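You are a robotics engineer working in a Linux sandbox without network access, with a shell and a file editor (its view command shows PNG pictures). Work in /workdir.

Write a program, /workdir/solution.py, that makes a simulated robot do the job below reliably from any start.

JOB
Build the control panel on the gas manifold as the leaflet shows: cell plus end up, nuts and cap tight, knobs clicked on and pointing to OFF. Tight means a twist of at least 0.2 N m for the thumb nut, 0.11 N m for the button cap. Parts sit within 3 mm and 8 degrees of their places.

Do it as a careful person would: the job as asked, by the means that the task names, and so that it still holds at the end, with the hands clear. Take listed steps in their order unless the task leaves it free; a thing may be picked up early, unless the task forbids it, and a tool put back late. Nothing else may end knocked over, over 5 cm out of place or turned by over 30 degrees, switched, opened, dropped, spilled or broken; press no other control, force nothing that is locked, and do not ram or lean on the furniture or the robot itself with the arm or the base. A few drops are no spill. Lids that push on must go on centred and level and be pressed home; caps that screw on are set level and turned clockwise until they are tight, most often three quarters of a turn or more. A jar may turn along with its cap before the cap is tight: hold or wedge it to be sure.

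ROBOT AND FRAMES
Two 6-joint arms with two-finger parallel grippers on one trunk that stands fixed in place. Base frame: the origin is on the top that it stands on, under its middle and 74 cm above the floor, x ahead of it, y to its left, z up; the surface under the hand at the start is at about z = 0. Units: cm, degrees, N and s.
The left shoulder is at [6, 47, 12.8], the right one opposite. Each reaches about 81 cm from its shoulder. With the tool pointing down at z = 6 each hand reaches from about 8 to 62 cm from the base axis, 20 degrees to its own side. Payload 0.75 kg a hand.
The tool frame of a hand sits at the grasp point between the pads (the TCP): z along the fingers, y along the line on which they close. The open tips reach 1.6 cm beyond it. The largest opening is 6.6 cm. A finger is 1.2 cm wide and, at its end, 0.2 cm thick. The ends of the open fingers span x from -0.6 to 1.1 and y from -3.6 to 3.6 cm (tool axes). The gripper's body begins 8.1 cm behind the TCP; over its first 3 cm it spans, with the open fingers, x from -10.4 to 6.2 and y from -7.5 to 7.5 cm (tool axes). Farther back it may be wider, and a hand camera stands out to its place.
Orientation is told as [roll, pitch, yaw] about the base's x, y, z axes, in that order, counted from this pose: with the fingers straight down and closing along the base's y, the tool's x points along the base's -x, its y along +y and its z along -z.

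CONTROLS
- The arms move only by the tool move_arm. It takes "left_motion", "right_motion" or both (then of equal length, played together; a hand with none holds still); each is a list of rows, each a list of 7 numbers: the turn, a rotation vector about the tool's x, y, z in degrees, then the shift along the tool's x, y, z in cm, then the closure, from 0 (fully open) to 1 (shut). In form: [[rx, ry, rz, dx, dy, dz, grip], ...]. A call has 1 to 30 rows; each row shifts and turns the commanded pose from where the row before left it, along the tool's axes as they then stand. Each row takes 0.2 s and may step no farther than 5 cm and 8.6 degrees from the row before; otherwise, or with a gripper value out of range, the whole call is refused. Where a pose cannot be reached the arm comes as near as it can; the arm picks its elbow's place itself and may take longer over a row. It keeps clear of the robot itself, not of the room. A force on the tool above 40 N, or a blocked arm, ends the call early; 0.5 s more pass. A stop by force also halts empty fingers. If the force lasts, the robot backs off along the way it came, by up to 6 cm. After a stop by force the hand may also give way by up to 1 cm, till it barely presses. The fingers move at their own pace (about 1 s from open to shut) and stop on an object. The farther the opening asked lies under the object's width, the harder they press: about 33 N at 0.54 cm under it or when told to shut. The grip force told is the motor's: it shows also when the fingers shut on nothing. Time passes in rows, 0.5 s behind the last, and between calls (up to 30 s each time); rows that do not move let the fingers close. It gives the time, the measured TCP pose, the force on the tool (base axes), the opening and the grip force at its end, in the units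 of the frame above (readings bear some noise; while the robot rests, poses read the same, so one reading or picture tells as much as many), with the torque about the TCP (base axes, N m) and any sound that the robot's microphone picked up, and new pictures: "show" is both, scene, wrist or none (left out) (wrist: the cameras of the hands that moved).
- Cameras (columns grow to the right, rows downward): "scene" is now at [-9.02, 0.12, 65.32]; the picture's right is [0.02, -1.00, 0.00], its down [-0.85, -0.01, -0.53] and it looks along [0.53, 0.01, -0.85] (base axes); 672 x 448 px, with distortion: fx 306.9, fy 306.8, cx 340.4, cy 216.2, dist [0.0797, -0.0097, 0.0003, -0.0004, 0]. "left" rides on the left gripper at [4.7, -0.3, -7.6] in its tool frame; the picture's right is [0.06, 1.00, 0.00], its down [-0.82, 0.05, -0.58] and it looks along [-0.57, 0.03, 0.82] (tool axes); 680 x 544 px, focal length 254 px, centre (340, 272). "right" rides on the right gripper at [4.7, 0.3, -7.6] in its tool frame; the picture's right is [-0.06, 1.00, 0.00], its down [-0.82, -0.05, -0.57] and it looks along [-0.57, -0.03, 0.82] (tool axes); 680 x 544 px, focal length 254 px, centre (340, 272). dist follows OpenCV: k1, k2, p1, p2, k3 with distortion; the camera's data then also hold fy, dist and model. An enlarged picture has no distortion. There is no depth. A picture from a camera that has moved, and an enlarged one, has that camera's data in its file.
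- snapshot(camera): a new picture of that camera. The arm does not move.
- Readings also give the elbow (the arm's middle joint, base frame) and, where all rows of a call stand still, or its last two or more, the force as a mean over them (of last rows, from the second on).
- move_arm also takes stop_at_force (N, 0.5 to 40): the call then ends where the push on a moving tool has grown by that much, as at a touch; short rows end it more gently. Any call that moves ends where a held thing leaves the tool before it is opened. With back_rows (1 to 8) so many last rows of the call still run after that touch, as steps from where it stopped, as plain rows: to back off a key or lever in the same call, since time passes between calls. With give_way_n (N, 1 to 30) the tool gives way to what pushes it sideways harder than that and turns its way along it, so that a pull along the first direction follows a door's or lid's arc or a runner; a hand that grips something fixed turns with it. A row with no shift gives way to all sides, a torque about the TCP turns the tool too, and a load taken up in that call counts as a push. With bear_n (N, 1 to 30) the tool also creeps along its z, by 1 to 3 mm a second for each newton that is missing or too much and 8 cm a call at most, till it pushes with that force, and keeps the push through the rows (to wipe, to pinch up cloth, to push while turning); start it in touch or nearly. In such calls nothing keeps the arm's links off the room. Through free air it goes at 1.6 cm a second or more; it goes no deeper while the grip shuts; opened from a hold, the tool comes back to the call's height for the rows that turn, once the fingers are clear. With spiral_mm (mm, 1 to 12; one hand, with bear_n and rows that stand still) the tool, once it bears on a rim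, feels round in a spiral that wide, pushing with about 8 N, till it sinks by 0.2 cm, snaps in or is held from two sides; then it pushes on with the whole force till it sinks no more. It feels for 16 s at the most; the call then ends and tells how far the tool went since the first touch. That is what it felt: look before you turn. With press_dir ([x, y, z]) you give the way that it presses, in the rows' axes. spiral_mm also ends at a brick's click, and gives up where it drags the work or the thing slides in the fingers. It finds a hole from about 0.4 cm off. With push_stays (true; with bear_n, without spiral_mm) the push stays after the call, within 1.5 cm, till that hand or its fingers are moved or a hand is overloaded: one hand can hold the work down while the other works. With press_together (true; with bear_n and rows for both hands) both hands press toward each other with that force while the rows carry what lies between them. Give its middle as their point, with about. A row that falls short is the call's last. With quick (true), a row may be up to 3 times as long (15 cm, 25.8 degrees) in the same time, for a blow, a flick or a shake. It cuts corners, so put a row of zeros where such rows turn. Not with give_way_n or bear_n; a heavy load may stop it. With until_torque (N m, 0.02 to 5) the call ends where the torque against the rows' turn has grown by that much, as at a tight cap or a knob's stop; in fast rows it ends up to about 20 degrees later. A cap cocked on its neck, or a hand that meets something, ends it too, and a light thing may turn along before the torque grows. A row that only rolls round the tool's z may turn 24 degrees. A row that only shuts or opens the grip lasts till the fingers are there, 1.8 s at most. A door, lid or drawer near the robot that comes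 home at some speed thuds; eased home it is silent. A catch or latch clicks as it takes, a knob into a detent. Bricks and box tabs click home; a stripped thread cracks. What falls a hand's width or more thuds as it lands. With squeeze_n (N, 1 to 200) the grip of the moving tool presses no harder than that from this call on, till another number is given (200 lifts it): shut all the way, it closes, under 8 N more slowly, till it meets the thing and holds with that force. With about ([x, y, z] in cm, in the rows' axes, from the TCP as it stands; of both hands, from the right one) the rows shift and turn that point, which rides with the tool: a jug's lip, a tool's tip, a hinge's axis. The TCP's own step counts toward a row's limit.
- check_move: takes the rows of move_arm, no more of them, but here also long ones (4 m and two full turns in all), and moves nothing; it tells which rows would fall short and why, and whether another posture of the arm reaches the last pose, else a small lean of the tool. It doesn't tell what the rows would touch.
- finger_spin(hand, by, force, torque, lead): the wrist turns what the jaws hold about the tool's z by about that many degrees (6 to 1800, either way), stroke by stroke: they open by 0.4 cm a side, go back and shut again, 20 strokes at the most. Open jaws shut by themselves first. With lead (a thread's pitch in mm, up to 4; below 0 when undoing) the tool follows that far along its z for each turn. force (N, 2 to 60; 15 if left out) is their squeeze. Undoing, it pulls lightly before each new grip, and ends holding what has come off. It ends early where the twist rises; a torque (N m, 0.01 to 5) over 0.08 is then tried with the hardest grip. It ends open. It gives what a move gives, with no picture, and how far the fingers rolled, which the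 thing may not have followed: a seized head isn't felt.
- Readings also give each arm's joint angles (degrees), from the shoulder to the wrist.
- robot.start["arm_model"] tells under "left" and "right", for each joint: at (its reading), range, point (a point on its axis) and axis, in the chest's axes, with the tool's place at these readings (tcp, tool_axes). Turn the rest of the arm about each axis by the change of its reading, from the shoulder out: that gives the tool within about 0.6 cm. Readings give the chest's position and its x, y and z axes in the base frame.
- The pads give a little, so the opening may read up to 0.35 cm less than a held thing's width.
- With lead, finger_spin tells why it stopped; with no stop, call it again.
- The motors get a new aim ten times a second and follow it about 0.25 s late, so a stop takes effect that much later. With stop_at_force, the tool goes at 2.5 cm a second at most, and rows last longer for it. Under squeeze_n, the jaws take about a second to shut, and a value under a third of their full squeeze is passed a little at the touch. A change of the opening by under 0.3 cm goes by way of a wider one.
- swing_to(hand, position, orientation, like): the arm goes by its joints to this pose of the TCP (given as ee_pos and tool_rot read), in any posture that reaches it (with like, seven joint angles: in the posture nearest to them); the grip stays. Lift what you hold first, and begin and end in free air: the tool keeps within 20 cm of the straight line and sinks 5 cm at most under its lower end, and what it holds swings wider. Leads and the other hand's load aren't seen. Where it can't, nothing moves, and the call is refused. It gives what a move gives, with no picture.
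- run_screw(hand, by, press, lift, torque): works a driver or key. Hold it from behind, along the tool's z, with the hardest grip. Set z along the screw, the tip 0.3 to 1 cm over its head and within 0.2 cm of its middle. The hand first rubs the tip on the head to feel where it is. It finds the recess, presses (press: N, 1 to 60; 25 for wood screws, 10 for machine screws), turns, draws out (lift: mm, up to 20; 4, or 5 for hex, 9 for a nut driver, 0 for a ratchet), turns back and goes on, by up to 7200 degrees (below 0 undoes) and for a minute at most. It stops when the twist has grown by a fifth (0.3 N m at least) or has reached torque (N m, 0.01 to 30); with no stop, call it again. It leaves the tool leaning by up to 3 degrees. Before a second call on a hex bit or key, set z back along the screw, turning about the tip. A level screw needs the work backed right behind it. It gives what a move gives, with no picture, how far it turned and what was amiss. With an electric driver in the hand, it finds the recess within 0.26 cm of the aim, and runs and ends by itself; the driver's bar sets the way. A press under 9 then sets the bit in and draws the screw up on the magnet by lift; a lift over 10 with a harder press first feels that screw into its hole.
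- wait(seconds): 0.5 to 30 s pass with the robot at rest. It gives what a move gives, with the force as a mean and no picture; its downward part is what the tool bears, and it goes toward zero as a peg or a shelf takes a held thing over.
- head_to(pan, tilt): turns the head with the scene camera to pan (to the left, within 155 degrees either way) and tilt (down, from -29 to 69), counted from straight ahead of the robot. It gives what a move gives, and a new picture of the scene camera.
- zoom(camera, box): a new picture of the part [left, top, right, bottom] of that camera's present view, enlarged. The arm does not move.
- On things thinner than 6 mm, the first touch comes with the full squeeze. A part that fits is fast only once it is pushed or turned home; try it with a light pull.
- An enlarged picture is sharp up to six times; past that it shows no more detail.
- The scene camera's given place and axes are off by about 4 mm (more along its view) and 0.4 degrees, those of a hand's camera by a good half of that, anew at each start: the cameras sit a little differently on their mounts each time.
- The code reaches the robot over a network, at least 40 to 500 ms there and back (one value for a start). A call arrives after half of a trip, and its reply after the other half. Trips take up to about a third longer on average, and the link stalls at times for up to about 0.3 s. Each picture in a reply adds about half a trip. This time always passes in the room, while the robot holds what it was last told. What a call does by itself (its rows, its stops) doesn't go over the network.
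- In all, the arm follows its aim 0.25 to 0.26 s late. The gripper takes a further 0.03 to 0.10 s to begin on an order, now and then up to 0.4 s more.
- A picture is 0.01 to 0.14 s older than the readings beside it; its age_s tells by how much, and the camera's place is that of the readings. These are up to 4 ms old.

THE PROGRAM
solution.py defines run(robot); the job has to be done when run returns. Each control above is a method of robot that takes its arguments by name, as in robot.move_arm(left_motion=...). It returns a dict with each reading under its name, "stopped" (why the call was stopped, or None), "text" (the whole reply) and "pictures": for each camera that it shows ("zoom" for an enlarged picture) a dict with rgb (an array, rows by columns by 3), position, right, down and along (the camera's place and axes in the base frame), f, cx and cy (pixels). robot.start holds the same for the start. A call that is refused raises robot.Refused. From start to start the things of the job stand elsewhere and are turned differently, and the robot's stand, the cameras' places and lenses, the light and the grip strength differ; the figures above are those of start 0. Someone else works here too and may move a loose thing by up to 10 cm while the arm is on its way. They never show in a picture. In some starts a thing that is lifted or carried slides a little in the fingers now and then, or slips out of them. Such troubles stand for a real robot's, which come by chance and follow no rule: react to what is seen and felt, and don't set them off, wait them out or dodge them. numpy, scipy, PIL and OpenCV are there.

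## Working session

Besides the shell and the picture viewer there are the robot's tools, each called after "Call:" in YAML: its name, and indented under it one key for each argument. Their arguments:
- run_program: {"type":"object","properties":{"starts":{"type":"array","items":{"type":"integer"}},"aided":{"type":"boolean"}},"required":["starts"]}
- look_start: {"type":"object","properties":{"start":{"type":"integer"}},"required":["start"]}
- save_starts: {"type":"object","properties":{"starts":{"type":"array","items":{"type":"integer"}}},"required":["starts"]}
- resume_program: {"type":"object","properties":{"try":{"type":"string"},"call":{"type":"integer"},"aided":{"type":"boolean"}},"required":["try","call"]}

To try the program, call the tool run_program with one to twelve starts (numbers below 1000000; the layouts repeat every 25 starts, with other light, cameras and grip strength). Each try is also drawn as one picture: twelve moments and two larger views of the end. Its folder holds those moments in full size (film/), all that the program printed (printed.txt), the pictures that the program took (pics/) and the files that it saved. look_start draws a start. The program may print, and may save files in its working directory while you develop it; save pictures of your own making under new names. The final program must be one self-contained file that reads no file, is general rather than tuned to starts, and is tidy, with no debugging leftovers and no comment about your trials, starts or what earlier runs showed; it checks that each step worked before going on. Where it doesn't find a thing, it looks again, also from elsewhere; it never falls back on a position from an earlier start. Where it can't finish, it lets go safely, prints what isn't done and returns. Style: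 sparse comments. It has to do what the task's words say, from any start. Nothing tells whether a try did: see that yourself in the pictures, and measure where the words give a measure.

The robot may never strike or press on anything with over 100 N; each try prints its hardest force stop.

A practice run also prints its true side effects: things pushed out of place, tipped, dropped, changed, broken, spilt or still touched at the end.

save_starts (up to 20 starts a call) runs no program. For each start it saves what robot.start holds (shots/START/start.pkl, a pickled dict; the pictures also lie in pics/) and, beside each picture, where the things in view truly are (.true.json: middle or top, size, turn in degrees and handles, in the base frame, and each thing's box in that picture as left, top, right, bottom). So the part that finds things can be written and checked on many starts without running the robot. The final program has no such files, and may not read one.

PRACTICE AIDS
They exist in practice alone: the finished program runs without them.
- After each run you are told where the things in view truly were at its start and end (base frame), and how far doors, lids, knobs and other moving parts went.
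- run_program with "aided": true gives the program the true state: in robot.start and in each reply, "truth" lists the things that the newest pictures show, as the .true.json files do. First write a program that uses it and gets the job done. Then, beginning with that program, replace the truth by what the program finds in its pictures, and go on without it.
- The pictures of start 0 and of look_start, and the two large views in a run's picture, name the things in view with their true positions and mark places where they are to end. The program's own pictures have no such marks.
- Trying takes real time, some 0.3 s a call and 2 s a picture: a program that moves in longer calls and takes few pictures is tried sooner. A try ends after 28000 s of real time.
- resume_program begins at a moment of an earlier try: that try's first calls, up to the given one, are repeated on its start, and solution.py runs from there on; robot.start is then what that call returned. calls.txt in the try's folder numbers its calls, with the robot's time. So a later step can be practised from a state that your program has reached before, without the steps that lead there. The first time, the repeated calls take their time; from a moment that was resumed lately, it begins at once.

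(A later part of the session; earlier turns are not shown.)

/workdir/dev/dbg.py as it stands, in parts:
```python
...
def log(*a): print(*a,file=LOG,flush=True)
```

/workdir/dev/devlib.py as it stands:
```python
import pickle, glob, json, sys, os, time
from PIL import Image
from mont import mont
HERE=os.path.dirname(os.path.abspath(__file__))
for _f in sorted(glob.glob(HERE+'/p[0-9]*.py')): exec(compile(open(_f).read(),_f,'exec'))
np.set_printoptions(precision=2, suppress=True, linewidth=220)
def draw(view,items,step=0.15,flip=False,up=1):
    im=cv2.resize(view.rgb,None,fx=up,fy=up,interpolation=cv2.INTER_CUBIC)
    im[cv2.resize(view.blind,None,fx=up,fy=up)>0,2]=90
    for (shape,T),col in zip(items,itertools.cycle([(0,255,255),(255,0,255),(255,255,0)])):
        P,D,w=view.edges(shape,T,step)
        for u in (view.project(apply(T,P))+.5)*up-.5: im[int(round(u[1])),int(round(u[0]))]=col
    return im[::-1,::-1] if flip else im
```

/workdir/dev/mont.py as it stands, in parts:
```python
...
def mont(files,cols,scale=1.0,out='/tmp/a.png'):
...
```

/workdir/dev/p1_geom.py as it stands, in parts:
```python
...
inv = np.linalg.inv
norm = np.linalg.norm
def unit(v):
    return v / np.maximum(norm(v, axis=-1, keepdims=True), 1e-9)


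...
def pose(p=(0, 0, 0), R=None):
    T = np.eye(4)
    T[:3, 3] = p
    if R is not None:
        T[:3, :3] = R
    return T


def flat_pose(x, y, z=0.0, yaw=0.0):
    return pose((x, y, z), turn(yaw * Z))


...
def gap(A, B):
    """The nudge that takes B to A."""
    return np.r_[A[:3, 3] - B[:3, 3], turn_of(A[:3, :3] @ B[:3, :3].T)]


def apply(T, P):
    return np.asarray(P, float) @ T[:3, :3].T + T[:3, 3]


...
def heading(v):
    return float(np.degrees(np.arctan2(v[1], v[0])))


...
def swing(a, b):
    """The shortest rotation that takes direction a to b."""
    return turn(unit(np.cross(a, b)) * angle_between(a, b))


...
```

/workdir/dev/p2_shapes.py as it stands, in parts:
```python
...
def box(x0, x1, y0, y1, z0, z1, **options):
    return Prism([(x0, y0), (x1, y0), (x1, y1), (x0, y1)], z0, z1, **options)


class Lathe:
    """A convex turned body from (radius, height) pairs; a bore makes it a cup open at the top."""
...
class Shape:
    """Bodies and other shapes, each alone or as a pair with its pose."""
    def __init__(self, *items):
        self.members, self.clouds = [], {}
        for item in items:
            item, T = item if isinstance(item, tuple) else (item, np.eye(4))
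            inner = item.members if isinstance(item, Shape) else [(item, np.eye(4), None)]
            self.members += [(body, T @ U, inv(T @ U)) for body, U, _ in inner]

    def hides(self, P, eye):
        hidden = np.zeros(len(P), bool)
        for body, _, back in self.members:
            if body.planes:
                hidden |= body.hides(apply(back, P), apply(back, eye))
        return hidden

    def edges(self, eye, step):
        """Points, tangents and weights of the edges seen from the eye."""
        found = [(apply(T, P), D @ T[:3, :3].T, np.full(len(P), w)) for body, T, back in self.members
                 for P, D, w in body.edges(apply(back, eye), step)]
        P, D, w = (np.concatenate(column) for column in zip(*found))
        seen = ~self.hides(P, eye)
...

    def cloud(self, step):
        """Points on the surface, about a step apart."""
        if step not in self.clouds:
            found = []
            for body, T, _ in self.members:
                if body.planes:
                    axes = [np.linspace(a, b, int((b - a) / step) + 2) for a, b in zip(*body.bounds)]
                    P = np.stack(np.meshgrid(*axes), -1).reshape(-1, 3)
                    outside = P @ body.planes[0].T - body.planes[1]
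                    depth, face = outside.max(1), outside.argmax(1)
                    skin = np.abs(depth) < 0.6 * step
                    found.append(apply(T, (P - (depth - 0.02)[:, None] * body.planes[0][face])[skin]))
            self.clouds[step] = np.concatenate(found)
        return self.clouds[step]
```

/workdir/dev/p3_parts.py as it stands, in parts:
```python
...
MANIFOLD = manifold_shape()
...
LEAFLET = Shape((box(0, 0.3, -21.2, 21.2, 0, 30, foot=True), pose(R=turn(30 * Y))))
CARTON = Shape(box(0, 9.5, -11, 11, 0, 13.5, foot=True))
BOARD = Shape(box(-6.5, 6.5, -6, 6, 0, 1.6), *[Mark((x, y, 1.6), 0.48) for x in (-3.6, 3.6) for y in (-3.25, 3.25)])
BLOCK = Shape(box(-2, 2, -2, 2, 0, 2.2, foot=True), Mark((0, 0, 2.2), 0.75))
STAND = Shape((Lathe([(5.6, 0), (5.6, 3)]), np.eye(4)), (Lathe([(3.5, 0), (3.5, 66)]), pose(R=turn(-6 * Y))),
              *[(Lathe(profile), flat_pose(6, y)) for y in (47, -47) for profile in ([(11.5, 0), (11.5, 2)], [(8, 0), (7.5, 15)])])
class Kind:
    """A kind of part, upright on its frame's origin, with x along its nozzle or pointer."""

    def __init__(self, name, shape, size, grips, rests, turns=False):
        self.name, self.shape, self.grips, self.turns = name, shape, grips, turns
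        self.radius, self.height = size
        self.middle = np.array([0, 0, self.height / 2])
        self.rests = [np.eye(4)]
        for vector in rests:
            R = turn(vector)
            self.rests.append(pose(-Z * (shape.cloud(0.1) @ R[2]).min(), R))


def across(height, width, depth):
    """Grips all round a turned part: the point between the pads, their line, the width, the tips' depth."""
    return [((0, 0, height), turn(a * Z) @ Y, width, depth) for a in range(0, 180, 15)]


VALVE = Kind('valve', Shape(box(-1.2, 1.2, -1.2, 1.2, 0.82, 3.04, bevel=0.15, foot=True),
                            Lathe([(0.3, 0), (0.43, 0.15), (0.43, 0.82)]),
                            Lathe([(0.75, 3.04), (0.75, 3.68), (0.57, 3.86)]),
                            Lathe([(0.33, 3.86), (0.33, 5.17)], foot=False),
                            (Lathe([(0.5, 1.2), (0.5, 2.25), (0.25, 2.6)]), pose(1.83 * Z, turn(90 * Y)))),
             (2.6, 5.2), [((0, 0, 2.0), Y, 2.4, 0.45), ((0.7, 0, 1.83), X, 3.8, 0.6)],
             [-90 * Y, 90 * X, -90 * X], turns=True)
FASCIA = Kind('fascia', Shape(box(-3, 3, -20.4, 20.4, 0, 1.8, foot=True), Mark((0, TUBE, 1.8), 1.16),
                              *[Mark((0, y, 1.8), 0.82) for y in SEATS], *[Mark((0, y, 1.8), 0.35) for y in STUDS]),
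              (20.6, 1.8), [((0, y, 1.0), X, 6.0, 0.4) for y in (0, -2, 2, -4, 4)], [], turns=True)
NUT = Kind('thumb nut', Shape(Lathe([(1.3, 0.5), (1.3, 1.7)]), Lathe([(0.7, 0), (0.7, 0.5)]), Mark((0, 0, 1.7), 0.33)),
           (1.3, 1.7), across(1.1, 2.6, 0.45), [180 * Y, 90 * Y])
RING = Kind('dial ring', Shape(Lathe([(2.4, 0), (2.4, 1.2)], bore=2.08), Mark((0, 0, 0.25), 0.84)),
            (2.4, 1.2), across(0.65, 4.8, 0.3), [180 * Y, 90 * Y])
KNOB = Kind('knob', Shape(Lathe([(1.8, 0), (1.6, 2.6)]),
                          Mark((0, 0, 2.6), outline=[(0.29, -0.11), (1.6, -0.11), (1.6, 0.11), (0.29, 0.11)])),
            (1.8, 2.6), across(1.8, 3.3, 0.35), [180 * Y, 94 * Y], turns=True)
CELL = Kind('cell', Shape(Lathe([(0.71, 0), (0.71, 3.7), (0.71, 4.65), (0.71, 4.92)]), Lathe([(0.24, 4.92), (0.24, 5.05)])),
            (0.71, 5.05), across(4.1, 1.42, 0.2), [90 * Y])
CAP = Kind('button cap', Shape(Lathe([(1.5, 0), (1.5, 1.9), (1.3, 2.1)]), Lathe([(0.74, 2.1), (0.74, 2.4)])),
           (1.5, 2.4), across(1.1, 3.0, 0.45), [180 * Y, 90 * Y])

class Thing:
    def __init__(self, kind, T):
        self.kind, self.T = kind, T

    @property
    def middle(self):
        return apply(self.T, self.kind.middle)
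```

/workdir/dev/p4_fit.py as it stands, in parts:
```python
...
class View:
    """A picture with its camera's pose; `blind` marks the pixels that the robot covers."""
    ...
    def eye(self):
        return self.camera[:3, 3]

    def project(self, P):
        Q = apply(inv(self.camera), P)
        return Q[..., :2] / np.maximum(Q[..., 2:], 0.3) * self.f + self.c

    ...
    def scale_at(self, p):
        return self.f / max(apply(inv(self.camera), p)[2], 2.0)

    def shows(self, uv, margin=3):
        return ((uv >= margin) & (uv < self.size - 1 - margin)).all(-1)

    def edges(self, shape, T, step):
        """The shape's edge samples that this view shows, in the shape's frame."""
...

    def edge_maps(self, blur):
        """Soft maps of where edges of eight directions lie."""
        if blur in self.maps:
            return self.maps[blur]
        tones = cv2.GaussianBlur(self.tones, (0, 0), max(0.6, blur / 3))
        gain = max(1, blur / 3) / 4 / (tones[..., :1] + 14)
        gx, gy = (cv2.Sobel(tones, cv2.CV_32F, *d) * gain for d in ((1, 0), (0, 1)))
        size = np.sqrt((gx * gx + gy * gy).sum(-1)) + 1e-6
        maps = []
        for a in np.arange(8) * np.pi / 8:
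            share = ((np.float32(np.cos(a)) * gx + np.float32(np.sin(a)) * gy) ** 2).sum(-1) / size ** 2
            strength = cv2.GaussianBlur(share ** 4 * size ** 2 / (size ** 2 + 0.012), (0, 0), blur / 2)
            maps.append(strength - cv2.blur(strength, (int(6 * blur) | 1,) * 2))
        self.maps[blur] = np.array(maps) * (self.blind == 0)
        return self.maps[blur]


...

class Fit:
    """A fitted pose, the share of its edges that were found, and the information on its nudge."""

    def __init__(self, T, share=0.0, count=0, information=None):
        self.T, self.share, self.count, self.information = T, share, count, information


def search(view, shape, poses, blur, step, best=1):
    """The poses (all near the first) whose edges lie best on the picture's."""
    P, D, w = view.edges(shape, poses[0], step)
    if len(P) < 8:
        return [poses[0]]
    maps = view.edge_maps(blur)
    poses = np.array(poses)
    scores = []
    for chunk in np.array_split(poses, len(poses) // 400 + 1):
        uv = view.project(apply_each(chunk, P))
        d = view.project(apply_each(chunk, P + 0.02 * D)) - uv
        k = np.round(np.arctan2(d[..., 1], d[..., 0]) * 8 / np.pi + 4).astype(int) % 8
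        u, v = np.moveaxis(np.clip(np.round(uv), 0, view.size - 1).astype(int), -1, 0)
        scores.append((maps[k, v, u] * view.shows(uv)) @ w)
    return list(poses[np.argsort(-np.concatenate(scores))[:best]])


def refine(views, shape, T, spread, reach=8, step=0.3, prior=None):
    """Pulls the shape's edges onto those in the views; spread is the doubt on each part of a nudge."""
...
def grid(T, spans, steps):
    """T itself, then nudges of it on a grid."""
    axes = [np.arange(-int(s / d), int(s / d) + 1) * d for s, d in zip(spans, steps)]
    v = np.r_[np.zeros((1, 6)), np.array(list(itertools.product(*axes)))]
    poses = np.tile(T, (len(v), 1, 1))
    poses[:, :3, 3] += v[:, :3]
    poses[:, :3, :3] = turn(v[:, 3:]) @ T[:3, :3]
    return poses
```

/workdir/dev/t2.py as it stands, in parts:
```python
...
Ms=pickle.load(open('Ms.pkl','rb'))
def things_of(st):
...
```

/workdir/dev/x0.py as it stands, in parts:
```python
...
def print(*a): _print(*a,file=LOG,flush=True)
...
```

```bash
cd /workdir/dev; cat > t3.py <<'E'
from t2 import *
S={}
for st in range(20):
    D=pickle.load(open(f'../shots/{st}/start.pkl','rb')); M=Ms[st]
    for cam in('scene','right','left'):
        v=View(D['pictures'][cam]); rgb=v.rgb.astype(float)+4
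        g=(rgb[...,1]>1.03*rgb[...,0])&(rgb[...,1]>1.03*rgb[...,2])&(rgb[...,1]>40); mat=np.median(rgb[g],0); S.setdefault('mat'+cam,[]).append(mat)
        if cam!='scene': continue
        L=np.log(rgb/mat); F=np.stack([L.mean(-1),L[...,0]-L[...,1],L[...,1]-L[...,2]],-1)
        def add(n,P):
            u=v.project(P).round().astype(int); S.setdefault(n,[]).append(F[u[1],u[0]])
        for t in things_of(st): add(t.kind.name,apply(t.T,(0,0,{VALVE:2,CELL:2,NUT:1.1}.get(t.kind,.5))) + (1.5*X if t.kind in(RING,FASCIA) else -.5*X))
        add('board',apply(M,(-8,-31,1.6))); add('carton',apply(M,(25.5,-44,2))); add('leaf',apply(M,(16,5,1)))
        for p in np.random.uniform((10,-35,0),(55,35,0),(30,3)): add('mat',p)
for k,a in S.items(): print(k,len(a),*np.percentile(a,[10,25,50,75,90],axis=0).T)
ims=[]
for st in(2,13):
    D=pickle.load(open(f'../runs/011_start{st}/D.pkl','rb')); ims+=[t['rgb'] for t in D['tiles']][:4 if st==2 else 2]
mont(ims,2,.8)
E
python3 t3.py
```

```text
matscene 20 [ 99.   104.5  112.   122.25 127.1 ] [112.7  119.   128.5  137.25 144.2 ] [ 89.9   97.25 106.   110.   118.1 ]
fascia 20 [-1.08 -0.67 -0.28  0.03  0.19] [0.21 0.25 0.27 0.29 0.31] [-0.09 -0.09 -0.07 -0.01  0.07]
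valve 77 [-0.93 -0.81 -0.6  -0.44 -0.15] [0.26 0.31 0.36 0.43 0.51] [0.37 0.52 0.72 0.92 1.09]
dial ring 80 [-0.03  0.1   0.16  0.23  0.32] [0.2  0.23 0.25 0.27 0.29] [-0.16 -0.15 -0.14 -0.12 -0.11]
cell 20 [-0.6  -0.49 -0.4  -0.34 -0.24] [0.11 0.41 0.47 0.52 0.55] [0.07 0.45 0.63 0.77 0.86]
knob 80 [-1.36 -1.24 -1.12 -0.98 -0.84] [0.12 0.15 0.18 0.21 0.23] [-0.17 -0.15 -0.13 -0.11 -0.06]
thumb nut 40 [-0.79 -0.58 -0.38 -0.26 -0.22] [-0.33 -0.28 -0.23 -0.2  -0.18] [-0.67 -0.64 -0.61 -0.59 -0.47]
board 20 [0.19 0.23 0.26 0.28 0.3 ] [0.31 0.32 0.34 0.34 0.35] [0.07 0.08 0.08 0.09 0.09]
carton 20 [-1.14 -0.7  -0.31 -0.23 -0.1 ] [0.2  0.25 0.37 0.38 0.42] [-0.14 -0.07  0.25  0.29  0.35]
leaf 20 [-0.14 -0.05  0.33  0.4   0.52] [0.11 0.13 0.19 0.2  0.21] [-0.13 -0.13 -0.12 -0.07 -0.05]
mat 600 [-0.36 -0.18 -0.05  0.02  0.17] [-0.01 -0.01  0.01  0.19  0.3 ] [-0.11 -0.03 -0.    0.01  0.03]
matright 20 [ 96.   101.75 106.5  115.25 117.  ] [107.8  112.75 118.   125.   132.3 ] [ 85.8   90.25  95.   100.25 109.1 ]
matleft 20 [101.5  104.5  106.5  113.75 124.1 ] [111.8  115.75 122.   123.25 138.4 ] [ 90.9   93.75  98.   103.25 110.1 ]
```

View /tmp/a.png

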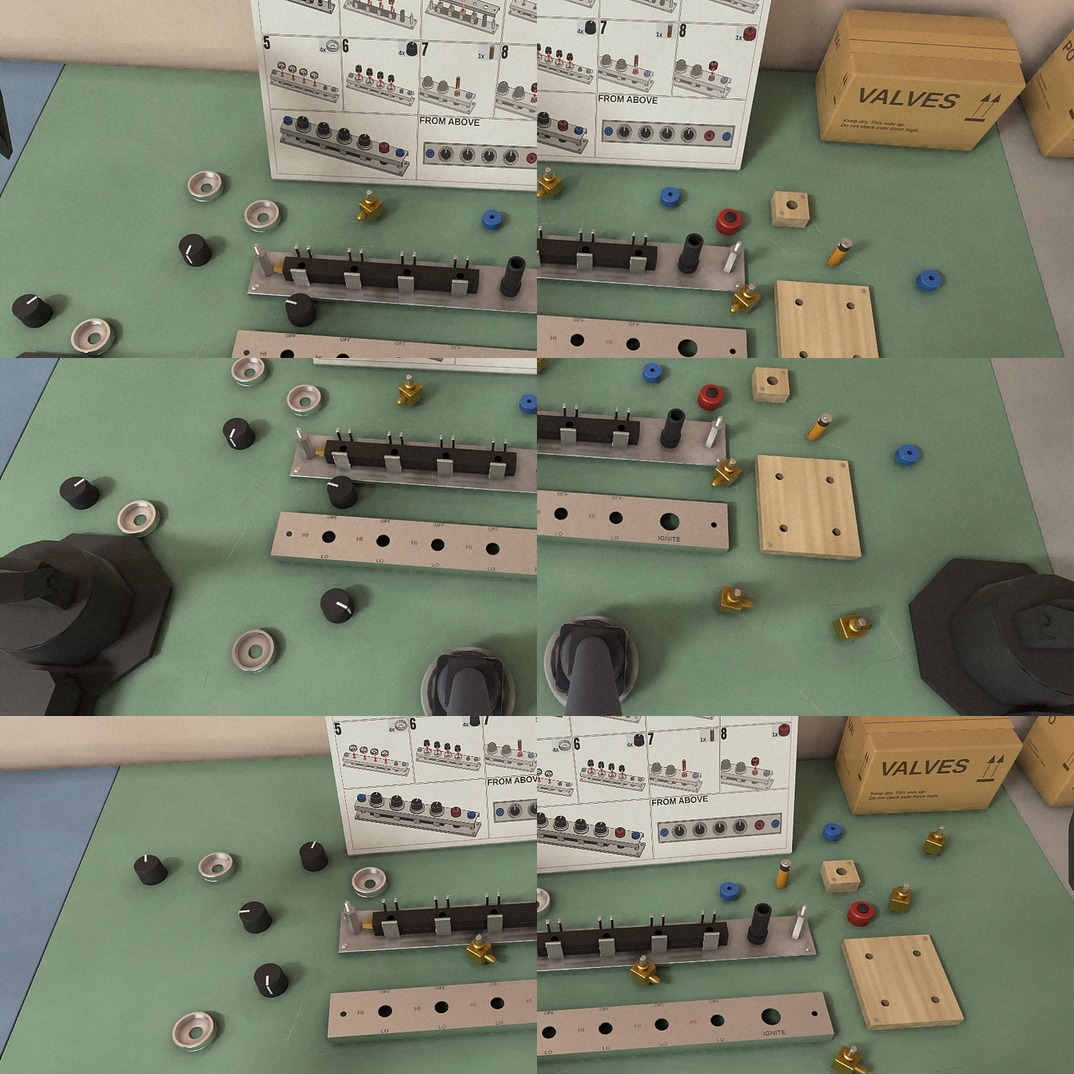

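```bash
cd /workdir/dev; python3 - <<'E'
s=open('p2_shapes.py').read()
s=s.replace('''            self.members += [(body, T @ U, inv(T @ U)) for body, U, _ in inner]

    def hides(self, P, eye):
        hidden = np.zeros(len(P), bool)
        for body, _, back in self.members:
            if body.planes:
                hidden |= body.hides(apply(back, P), apply(back, eye))
        return hidden
''','''            self.members += [(body, T @ U, inv(T @ U)) for body, U, _ in inner]
        self.solids = [member for member in self.members if member[0].planes]
        self.centres = np.array([apply(T, np.mean(body.bounds, 0)) for body, T, _ in self.solids]).reshape(-1, 3)
        self.radii = np.array([norm(np.subtract(*body.bounds)) / 2 for body, _, _ in self.solids])

    def hides(self, P, eye):
        hidden = np.zeros(len(P), bool)
        arms = self.centres - eye
        near = (arms ** 2).sum(1)[:, None] - (arms @ unit(P - eye).T) ** 2 < self.radii[:, None] ** 2
        for (body, _, back), some in zip(self.solids, near):
            if some.any():
                hidden[some] |= body.hides(apply(back, P[some]), apply(back, eye))
        return hidden
''')
i=s.index('    def cloud(self')
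s=s[:i]+'''    def skins(self, step):
        """For each body, points on its surface about a step apart."""
        if step not in self.clouds:
            self.clouds[step] = [apply(T, skin(body, step)) for body, T, _ in self.solids]
        return self.clouds[step]

    def cloud(self, step):
        return np.concatenate(self.skins(step))


@functools.cache
def skin(body, step):
    axes = [np.linspace(a, b, int((b - a) / step) + 2) for a, b in zip(*body.bounds)]
    P = np.stack(np.meshgrid(*axes), -1).reshape(-1, 3)
    outside = P @ body.planes[0].T - body.planes[1]
    depth, face = outside.max(1), outside.argmax(1)
    return (P - (depth - 0.02)[:, None] * body.planes[0][face])[np.abs(depth) < 0.6 * step]


'''
open('p2_shapes.py','w').write(s)
s=open('p4_fit.py').read()
s=s.replace('''    def edge_maps(self, blur):''','''    def silhouette(self, shape, T, step=0.4):
        mask = np.zeros(self.rgb.shape[:2], np.uint8)
        for P in shape.skins(step):
            cv2.fillConvexPoly(mask, cv2.convexHull((8 * self.project(apply(T, P))).astype(np.int32)), 1, shift=3)
        return mask

    def colours(self, mat):
        """Soft masks of the parts' colours, judged against the mat's."""
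        if 'colours' not in self.maps:
            r, g, b = cv2.split(np.log((cv2.GaussianBlur(self.rgb.astype(np.float32), (0, 0), 1) + 4) / mat))
            light, red, yellow = (r + g + b) / 3, r - g, g - b

            def over(x, level, width):
                return np.clip((x - level) / width + 0.5, 0, 1)

            plain = over(0.12, yellow, 0.1) * over(red, 0.1, 0.08) * over(0.5, red, 0.1)
            self.maps['colours'] = {
                'brass': over(yellow, 0.42, 0.12) * over(red, 0.15, 0.1), 'red': over(red, 0.7, 0.2) * over(0.3, yellow, 0.2),
                'blue': over(-0.3, yellow, 0.1) * over(-0.05, red, 0.1), 'black': plain * over(-0.6, light, 0.25),
                'steel': plain * over(light, -0.7, 0.25) * over(0.02, yellow, 0.06),
                'card': over(yellow, 0.14, 0.1) * over(red, 0.25, 0.1)}
        return self.maps['colours']

    def edge_maps(self, blur):''')
s=s.replace('''def search(view, shape, poses, blur, step, best=1):
    """The poses (all near the first) whose edges lie best on the picture's."""
    P, D, w = view.edges(shape, poses[0], step)
    if len(P) < 8:
        return [poses[0]]
    maps = view.edge_maps(blur)
    poses = np.array(poses)
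    scores = []
''','''def edge_scores(view, shape, poses, blur, step):
    """How well the shape's edges lie on the picture's at each pose; all poses are near the first."""
    P, D, w = view.edges(shape, poses[0], step)
    maps = view.edge_maps(blur)
    scores = []
''')
s=s.replace('''    return list(poses[np.argsort(-np.concatenate(scores))[:best]])
''','''    return np.concatenate(scores)


def search(view, shape, poses, blur, step, best=1):
    return poses[np.argsort(-edge_scores(view, shape, poses, blur, step), kind='stable')[:best]]
''')
s=s.replace('''class Fit:''','''def mat_colour(picture):
    rgb = picture['rgb'].reshape(-1, 3).astype(np.float32) + 4
    green = rgb[:, 1] / np.sqrt(rgb[:, 0] * rgb[:, 2])
    return np.median(rgb[(green > np.percentile(green, 90)) & (rgb[:, 1] > 50)], 0)


class Fit:''')
s=s.replace("    v = np.r_[np.zeros((1, 6)), np.array(list(itertools.product(*axes)))]\n","    v = np.r_[np.zeros((1, 6)), np.stack(np.meshgrid(*axes), -1).reshape(-1, 6)]\n")
open('p4_fit.py','w').write(s)
s=open('p3_parts.py').read()
s=s.replace("""    def __init__(self, name, shape, size, grips, rests, turns=False):
        self.name, self.shape, self.grips, self.turns = name, shape, grips, turns
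""","""    def __init__(self, name, colour, shape, size, grips, rests, turns=False, coloured=None):
        self.name, self.colour, self.shape, self.grips, self.turns = name, colour, shape, grips, turns
        self.coloured = coloured or shape
""")
for a,b in(("'valve', ","'brass', "),("'fascia', ","'steel', "),("'thumb nut', ","'blue', "),("'dial ring', ","'steel', "),("'knob', ","'black', "),("'cell', ","'brass', "),("'button cap', ","'red', ")):
    s=s.replace("Kind("+a,"Kind("+a+b)
s=s.replace("across(4.1, 1.42, 0.2), [90 * Y])","across(4.1, 1.42, 0.2), [90 * Y], coloured=Shape(Lathe([(0.71, 0.2), (0.71, 3.7)])))")
s=s.replace("""            self.rests.append(pose(-Z * (shape.cloud(0.1) @ R[2]).min(), R))""","""            self.rests.append(pose(-R @ self.middle * (1, 1, 0) - Z * (shape.cloud(0.1) @ R[2]).min(), R))""")
s=s.replace("""class Thing:
    def __init__(self, kind, T):
        self.kind, self.T = kind, T
""","""class Thing:
    def __init__(self, kind, T, score=0.0):
        self.kind, self.T, self.score = kind, T, score
""")
open('p3_parts.py','w').write(s)
E
mv p7_calib.py p70_calib.py; cat > p71_find.py <<'E'
# ---------------------------------------------------------------- finding things

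ON_TABLE = [1, 1, 0.01, 0.01, 0.01, 15]


def agreement(view, kind, T):
    """How well the part's colour fills its outline and ends there, from -1 to 1."""
    inside = view.silhouette(kind.coloured, T)
    reach = 2 * int(0.3 * view.scale_at(T[:3, 3])) + 3
    around = cv2.dilate(inside, np.ones((reach, reach), np.uint8)) > inside
    colour, clear = view.colours(view.mat)[kind.colour], view.blind == 0
    inside, around = colour[clear & (inside > 0)], colour[clear & around]
    return inside.mean() - around.mean() if len(inside) > 20 and len(around) > 20 else 0.0


def read_pointer(view, T):
    """The knob's pose, turned to where its white line is."""
    a, r = np.meshgrid(np.radians(np.arange(360)), np.linspace(0.45, 1.35, 10), indexing='ij')
    P = np.stack([r * np.cos(a), r * np.sin(a), np.full(a.shape, KNOB.height)], -1)
    light = cv2.remap(view.tones, view.project(apply(T, P)).astype(np.float32), None, cv2.INTER_LINEAR)[..., 0]
    light = ndimage.gaussian_filter1d(light.mean(1), 4, mode='wrap')
    return T @ flat_pose(0, 0, 0, light.argmax()) if light.max() > 1.5 * np.median(light) else T


def settle(view, kind, T, spread, reach=0.45, prior=None):
    """Fits a part near T; reach is in cm."""
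    scale = view.scale_at(T[:3, 3])
    if kind is KNOB:
        T = read_pointer(view, refine([view], KNOB_BODY, T, spread, max(3, reach * scale), 5 / scale, prior).T)
        reach, prior = reach / 2, None if prior is None else pose(prior[:3, 3], swing(T[:3, 2], prior[:3, 2]) @ T[:3, :3])
    return refine([view], kind.shape, T, spread, max(3, reach * scale), np.clip(5 / scale, 0.08, 0.25), prior)


def identify(view, kind, guesses, span, spread=ON_TABLE):
    """The best fit of a part among guesses of its pose, each of which may be `span` off."""
    scale = view.scale_at(guesses[0][:3, 3])
    blur = float(np.clip(round(0.3 * scale), 3, 12))
    step = 0.6 * blur / scale
    leads = []
    for T in guesses:
        poses = grid(T, [span, span, 0, 0, 0, 0], [step, step, 1, 1, 1, 1])
        scores = edge_scores(view, kind.shape, poses, blur, max(0.3, kind.radius / 20))
        leads.append((scores.max(), poses[scores.argmax()]))
    leads = sorted(leads, key=lambda lead: -lead[0])[:16]
    leads = sorted(leads, key=lambda lead: -lead[0] * (0.3 + agreement(view, kind, lead[1])))[:5]
    fits = [settle(view, kind, T, spread) for _, T in leads]
    return max((Thing(kind, f.T, f.share + agreement(view, kind, f.T)) for f in fits), key=lambda thing: thing.score)


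def resting_poses(kind, x, y, z=0.0):
    return [flat_pose(x, y, z, yaw) @ rest for rest in kind.rests
            for yaw in (range(0, 360, 15) if kind is VALVE or abs(rest[2, 2]) < 0.9 else [0])]


def seeds(view, kind, taken):
    """Places on the table where the picture shows a patch of the part's colour and size."""
    cell = 0.3
    P = np.stack(np.meshgrid(np.arange(-4, 76, cell), np.arange(-66, 62, cell), [min(kind.height / 2, 1.6)], indexing='ij'), -1)[:, :, 0]
    uv = view.project(P)
    colour = view.colours(view.mat)[kind.colour] * (taken == 0) * (view.blind == 0)
    colour = cv2.remap(colour, uv.astype(np.float32), None, cv2.INTER_LINEAR)
    size = min(kind.radius, 1.3 if kind is VALVE else 9) / cell
    patch = cv2.GaussianBlur(colour, (0, 0), 0.6 * size) - cv2.GaussianBlur(colour, (0, 0), 1.8 * size)
    peaks = (patch == ndimage.maximum_filter(patch, int(2.2 * size) | 1)) & (patch > 0.09)
    return P[peaks & view.shows(uv, 6)]


def find_parts(views, kinds, furniture):
    """All parts of these kinds that lie on the table in the views, the clearest first."""
    places = []
    for view in views:
        view.cover += furniture
        taken = np.max([view.silhouette(shape, T, 0.8) for shape, T in furniture], 0)
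        places += [(kind, p) for kind in kinds for p in seeds(view, kind, taken)]
    things, tried = [], []
    for kind, p in places:
        if any(kind is other and norm(p - q) < 1.2 for other, q in tried):
            continue
        tried.append((kind, p))
        view = max(views, key=lambda v: np.min([v.project(p), v.size - v.project(p)]))
        things.append(identify(view, kind, resting_poses(kind, *p[:2]), 1.5))
    found = []
    for thing in sorted(things, key=lambda thing: -thing.score):
        if thing.score > 0.9 and all(norm(thing.middle - other.middle) > 1.9 for other in found):
            found.append(thing)
    return found


def find_fixed(view, shape, T, spans):
    guess = search(view, shape, grid(T, [*spans[:2], 0, 0, 0, spans[2]], [0.5, 0.5, 1, 1, 1, 1.5]), 2.5, 0.8)[0]
    return refine([view], shape, guess, [2, 2, 0.01, 0.01, 0.01, 3], reach=3)


def find_fascia(whole, tiles):
    poses = np.concatenate([grid(flat_pose(24, 0, 0, yaw), [20, 24, 0, 0, 0, 0], [0.6, 1.2, 1, 1, 1, 1]) for yaw in range(-45, 46, 2)])
    fits = [refine(tiles, FASCIA.shape, T @ flat_pose(0, 0, 0, yaw), ON_TABLE, reach=10)
            for T in search(whole, FASCIA_BODY, poses, 2.5, 1.5, best=30)[::6] for yaw in (0, 180)]
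    best = max(fits, key=lambda fit: fit.share)
    return Thing(FASCIA, best.T, best.share)


E
python3 - <<'E'
s=open('/workdir/dev/p3_parts.py').read()
s=s.replace("FASCIA = Kind('fascia', 'steel', Shape(box(-3, 3, -20.4, 20.4, 0, 1.8, foot=True),","FASCIA_BODY = Shape(box(-3, 3, -20.4, 20.4, 0, 1.8, foot=True))\nFASCIA = Kind('fascia', 'steel', Shape(FASCIA_BODY,")
s=s.replace("KNOB = Kind('knob', 'black', Shape(Lathe([(1.8, 0), (1.6, 2.6)]),","KNOB_BODY = Shape(Lathe([(1.8, 0), (1.6, 2.6)]))\nKNOB = Kind('knob', 'black', Shape(KNOB_BODY,")
open('/workdir/dev/p3_parts.py','w').write(s)
E
cat > t3.py <<'E'
from t2 import *
def scene(D):
    whole=View(D['scene']); tiles=[View(t) for t in D['tiles']]; mat=mat_colour(D['scene'])
    for v in [whole]+tiles: v.mat=mat
    t=time.time(); f=find_fixed(whole,MANIFOLD,flat_pose(36,0),(11,10,9)); M=f.T; furn=[(MANIFOLD,M),(STAND,np.eye(4))]
    for sh,T,sp in((LEAFLET,flat_pose(15.5,5),(5,6,9)),(CARTON,flat_pose(25.5,-43),(6,8,12)),(BOARD,flat_pose(-8.3,-30.7),(4,4,6)),(BLOCK,flat_pose(9,-28),(4,4,6))):
        f=find_fixed(whole,sh,M@T,sp); furn.append((sh,f.T)); print((inv(M)@f.T)[:2,3],round(heading(f.T[:,0])),round(f.share,2),end='; ')
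    fa=find_fascia(whole,tiles); print('fascia',fa.T[:2,3],round(heading(fa.T[:,0])),round(fa.score,2),time.time()-t)
    th=find_parts(tiles,[VALVE,NUT,RING,KNOB,CELL,CAP],furn+[(FASCIA.shape,fa.T)]); print(time.time()-t)
    return whole,tiles,furn,fa,th
if __name__=='__main__':
  ims=[]
  for st in(2,5,13):
    D=pickle.load(open(f'../runs/011_start{st}/D.pkl','rb')); whole,tiles,furn,fa,th=scene(D); tr=things_of(st)
    for x in th:
        o=min(tr,key=lambda o:norm(o.middle-x.middle)); d=gap(x.T,o.T)
        print('%s %.2f up %.0f'%(x.kind.name[-5:],x.score,x.T[2,2]),*((d[:2].round(1),round(d[5]) if x.kind.turns else '') if o.kind is x.kind and norm(d[:2])<2.5 else ('??',x.middle.round())),end=' | ')
    print()
    for v in tiles: v.cover=[]
    if st!=13: ims+=[draw(tiles[k],furn[:1]+furn[2:]+[(x.kind.shape,x.T) for x in th+[fa]],step=.25) for k in(0,1)]
  mont(ims,2,1)
E
python3 t3.py
```

```text
[16.98  0.11] 1 0.84; [ 24.12 -44.41] -2 0.57; [ -8.42 -30.69] 0 0.99; [  9.98 -27.51] 2 0.9; fascia [17.96  4.65] 0 0.9 4.410770416259766
4.713990688323975

[14.76  4.03] -5 0.84; [ 24.12 -44.26] -2 0.67; [ -8.32 -30.7 ] 0 0.99; [  9.95 -27.4 ] -2 0.94; fascia [20.93 -6.69] -4 0.84 4.282009601593018
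4.532845735549927

[15.37 -0.57] 3 0.96; [ 24.16 -44.11] -2 0.67; [ -8.33 -30.44] 0 0.96; [  9.98 -27.26] 4 0.93; fascia [27.02 -4.38] 1 0.93 4.313763380050659
4.581700086593628
```

View /tmp/a.png

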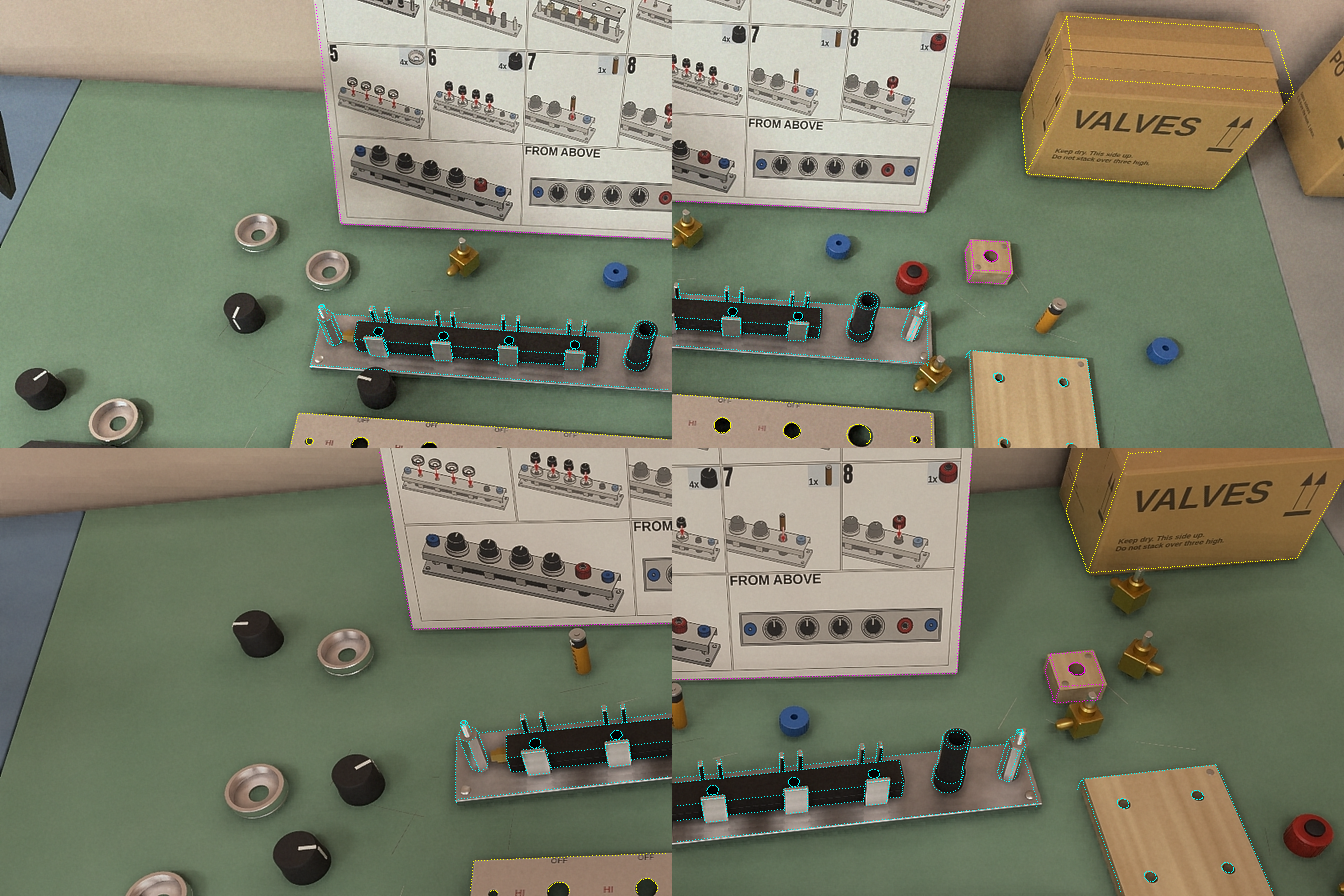

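```bash
cd /workdir/dev; cat > t4.py <<'E'
from t2 import *
D=pickle.load(open(f'../runs/011_start2/D.pkl','rb')); v=View(D['tiles'][0]); print(v.silhouette(STAND,np.eye(4),.8).mean(),mat_colour(D['scene']),[mat_colour(D['start']['pictures'][c]) for c in('scene','left','right')])
E
python3 t4.py; sed -i 's/Lathe(\[(3.5, 0), (3.5, 66)\])/Lathe([(3.0, 0), (3.0, 42)])/; s/box(0, 9.5, -11, 11, 0, 13.5, foot=True)/box(0, 10, -11, 11, 0, 12.2, foot=True)/' p3_parts.py; python3 t4.py; python3 t3.py
```

```text
1.0 [114. 135. 107.] [array([113., 134., 107.], dtype=float32), array([105., 119.,  95.], dtype=float32), array([113., 123.,  94.], dtype=float32)]
0.007257785926870749 [114. 135. 107.] [array([113., 134., 107.], dtype=float32), array([105., 119.,  95.], dtype=float32), array([113., 123.,  94.], dtype=float32)]
[16.98  0.11] 1 0.84; [ 24.07 -44.37] -2 0.66; [ -8.42 -30.69] 0 0.99; [  9.98 -27.51] 2 0.9; fascia [17.96  4.65] 0 0.9 4.596889495849609
17.006011724472046
b nut 1.91 up 1 [ 0.1 -0.7]  | b nut 1.90 up 1 [ 0.2 -0.4]  | n cap 1.79 up -1 ?? [ 37. -14.   1.] | knob 1.71 up 1 [ 0.1 -0.1] -2 |  ring 1.70 up -1 [0.1 0. ]  |  ring 1.70 up 1 [-0.  -0.1]  | knob 1.69 up 1 [ 0.  -0.1] -5 | knob 1.63 up 1 [-0. -0.] 4 |  ring 1.62 up -1 [ 0.2 -0.1]  |  ring 1.59 up 1 [ 0.2 -0.2]  | knob 1.54 up -0 [-1.  -1.2] 111 | valve 1.50 up 1 [ 0.3 -0.3] 0 | valve 1.47 up 1 [-0.1 -0.6] 0 | cell 1.46 up 1 [ 0.3 -0.7]  | valve 1.41 up 1 [-0.  -0.5] 0 | valve 1.40 up 1 [ 0.2 -0.5] 2 |  ring 1.18 up 0 ?? [ 75. -67.   2.] |  ring 1.17 up -0 ?? [ 29. -15.   2.] | cell 1.16 up -0 ?? [ 26. -17.   1.] | knob 1.03 up -0 ?? [ 61. -58.   2.] |  ring 1.02 up -0 ?? [ 60. -56.   2.] | knob 0.99 up -0 ?? [ 69. -61.   2.] | cell 0.98 up 0 ?? [  9. -16.   1.] | cell 0.95 up 0 ?? [41. 11.  1.] | 
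[14.76  4.03] -5 0.84; [ 24.01 -44.18] -1 0.62; [ -8.32 -30.7 ] 0 0.99; [  9.95 -27.4 ] -2 0.94; fascia [20.93 -6.69] -4 0.84 3.9718706607818604
14.190192699432373
b nut 1.96 up 1 [ 0.1 -0.4]  | b nut 1.94 up 1 [ 0.3 -0.8]  | knob 1.85 up 1 [-0.4 -0.5] -3 | knob 1.81 up 1 [-0.1 -0.4] 4 | knob 1.74 up -0 [-1.4 -1.4] 69 | n cap 1.73 up -1 ?? [ 26. -47.   1.] |  ring 1.70 up 1 [ 0.  -0.5]  | valve 1.66 up 1 [ 0.6 -0.6] 0 |  ring 1.66 up 1 [-0.1 -0.5]  |  ring 1.65 up 1 [-0.1 -0.4]  |  ring 1.65 up -1 [-0.1 -0.4]  | knob 1.63 up 1 [-0.  -0.5] -5 | valve 1.61 up 1 [ 0.5 -0.6] 94 | valve 1.60 up 0 ?? [ 22. -51.   1.] | valve 1.53 up 1 [ 0.5 -0.6] 2 | cell 1.47 up 1 [ 0.3 -0.4]  | cell 1.04 up -0 ?? [ 55. -42.   1.] |  ring 0.93 up -0 ?? [ 74. -37.   2.] | cell 0.93 up -0 ?? [ 56. -40.   1.] | cell 0.90 up 0 ?? [ 47. -38.   1.] | 
[15.37 -0.57] 3 0.96; [ 24.02 -44.01] -2 0.62; [ -8.33 -30.44] 0 0.96; [  9.98 -27.26] 4 0.93; fascia [27.02 -4.38] 1 0.93 4.3589026927948
12.960164308547974
b nut 1.94 up 1 [-0.1  0.2]  | b nut 1.94 up 1 [0.1 0.1]  | knob 1.83 up 1 [-0.3  0.2] 2 | n cap 1.80 up -1 ?? [ 43. -33.   1.] | knob 1.79 up 1 [-0.3  0.2] -3 | knob 1.79 up 1 [-0.2  0.2] 2 | knob 1.72 up 1 [-0.2  0.2] 1 |  ring 1.72 up 1 [-0.2  0.1]  |  ring 1.66 up 1 [-0.3  0.1]  |  ring 1.65 up -1 [-0.2  0.2]  |  ring 1.62 up -1 [-0.2  0.2]  | valve 1.56 up 1 [0.2 0. ] 1 | valve 1.49 up 1 [-0. -0.] 0 | valve 1.48 up 1 [0.2 0. ] -1 | valve 1.44 up 1 [-0.   0.1] -1 | cell 1.43 up 1 [0.3 0. ]  | cell 1.20 up -0 ?? [ 56. -48.   1.] | cell 1.14 up 0 ?? [36. -4.  1.] | cell 1.11 up -0 ?? [ 45. -39.   1.] |  ring 1.07 up -0 ?? [ 53. -25.   2.] |  ring 1.05 up 0 ?? [ 68. -64.   2.] | 
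```

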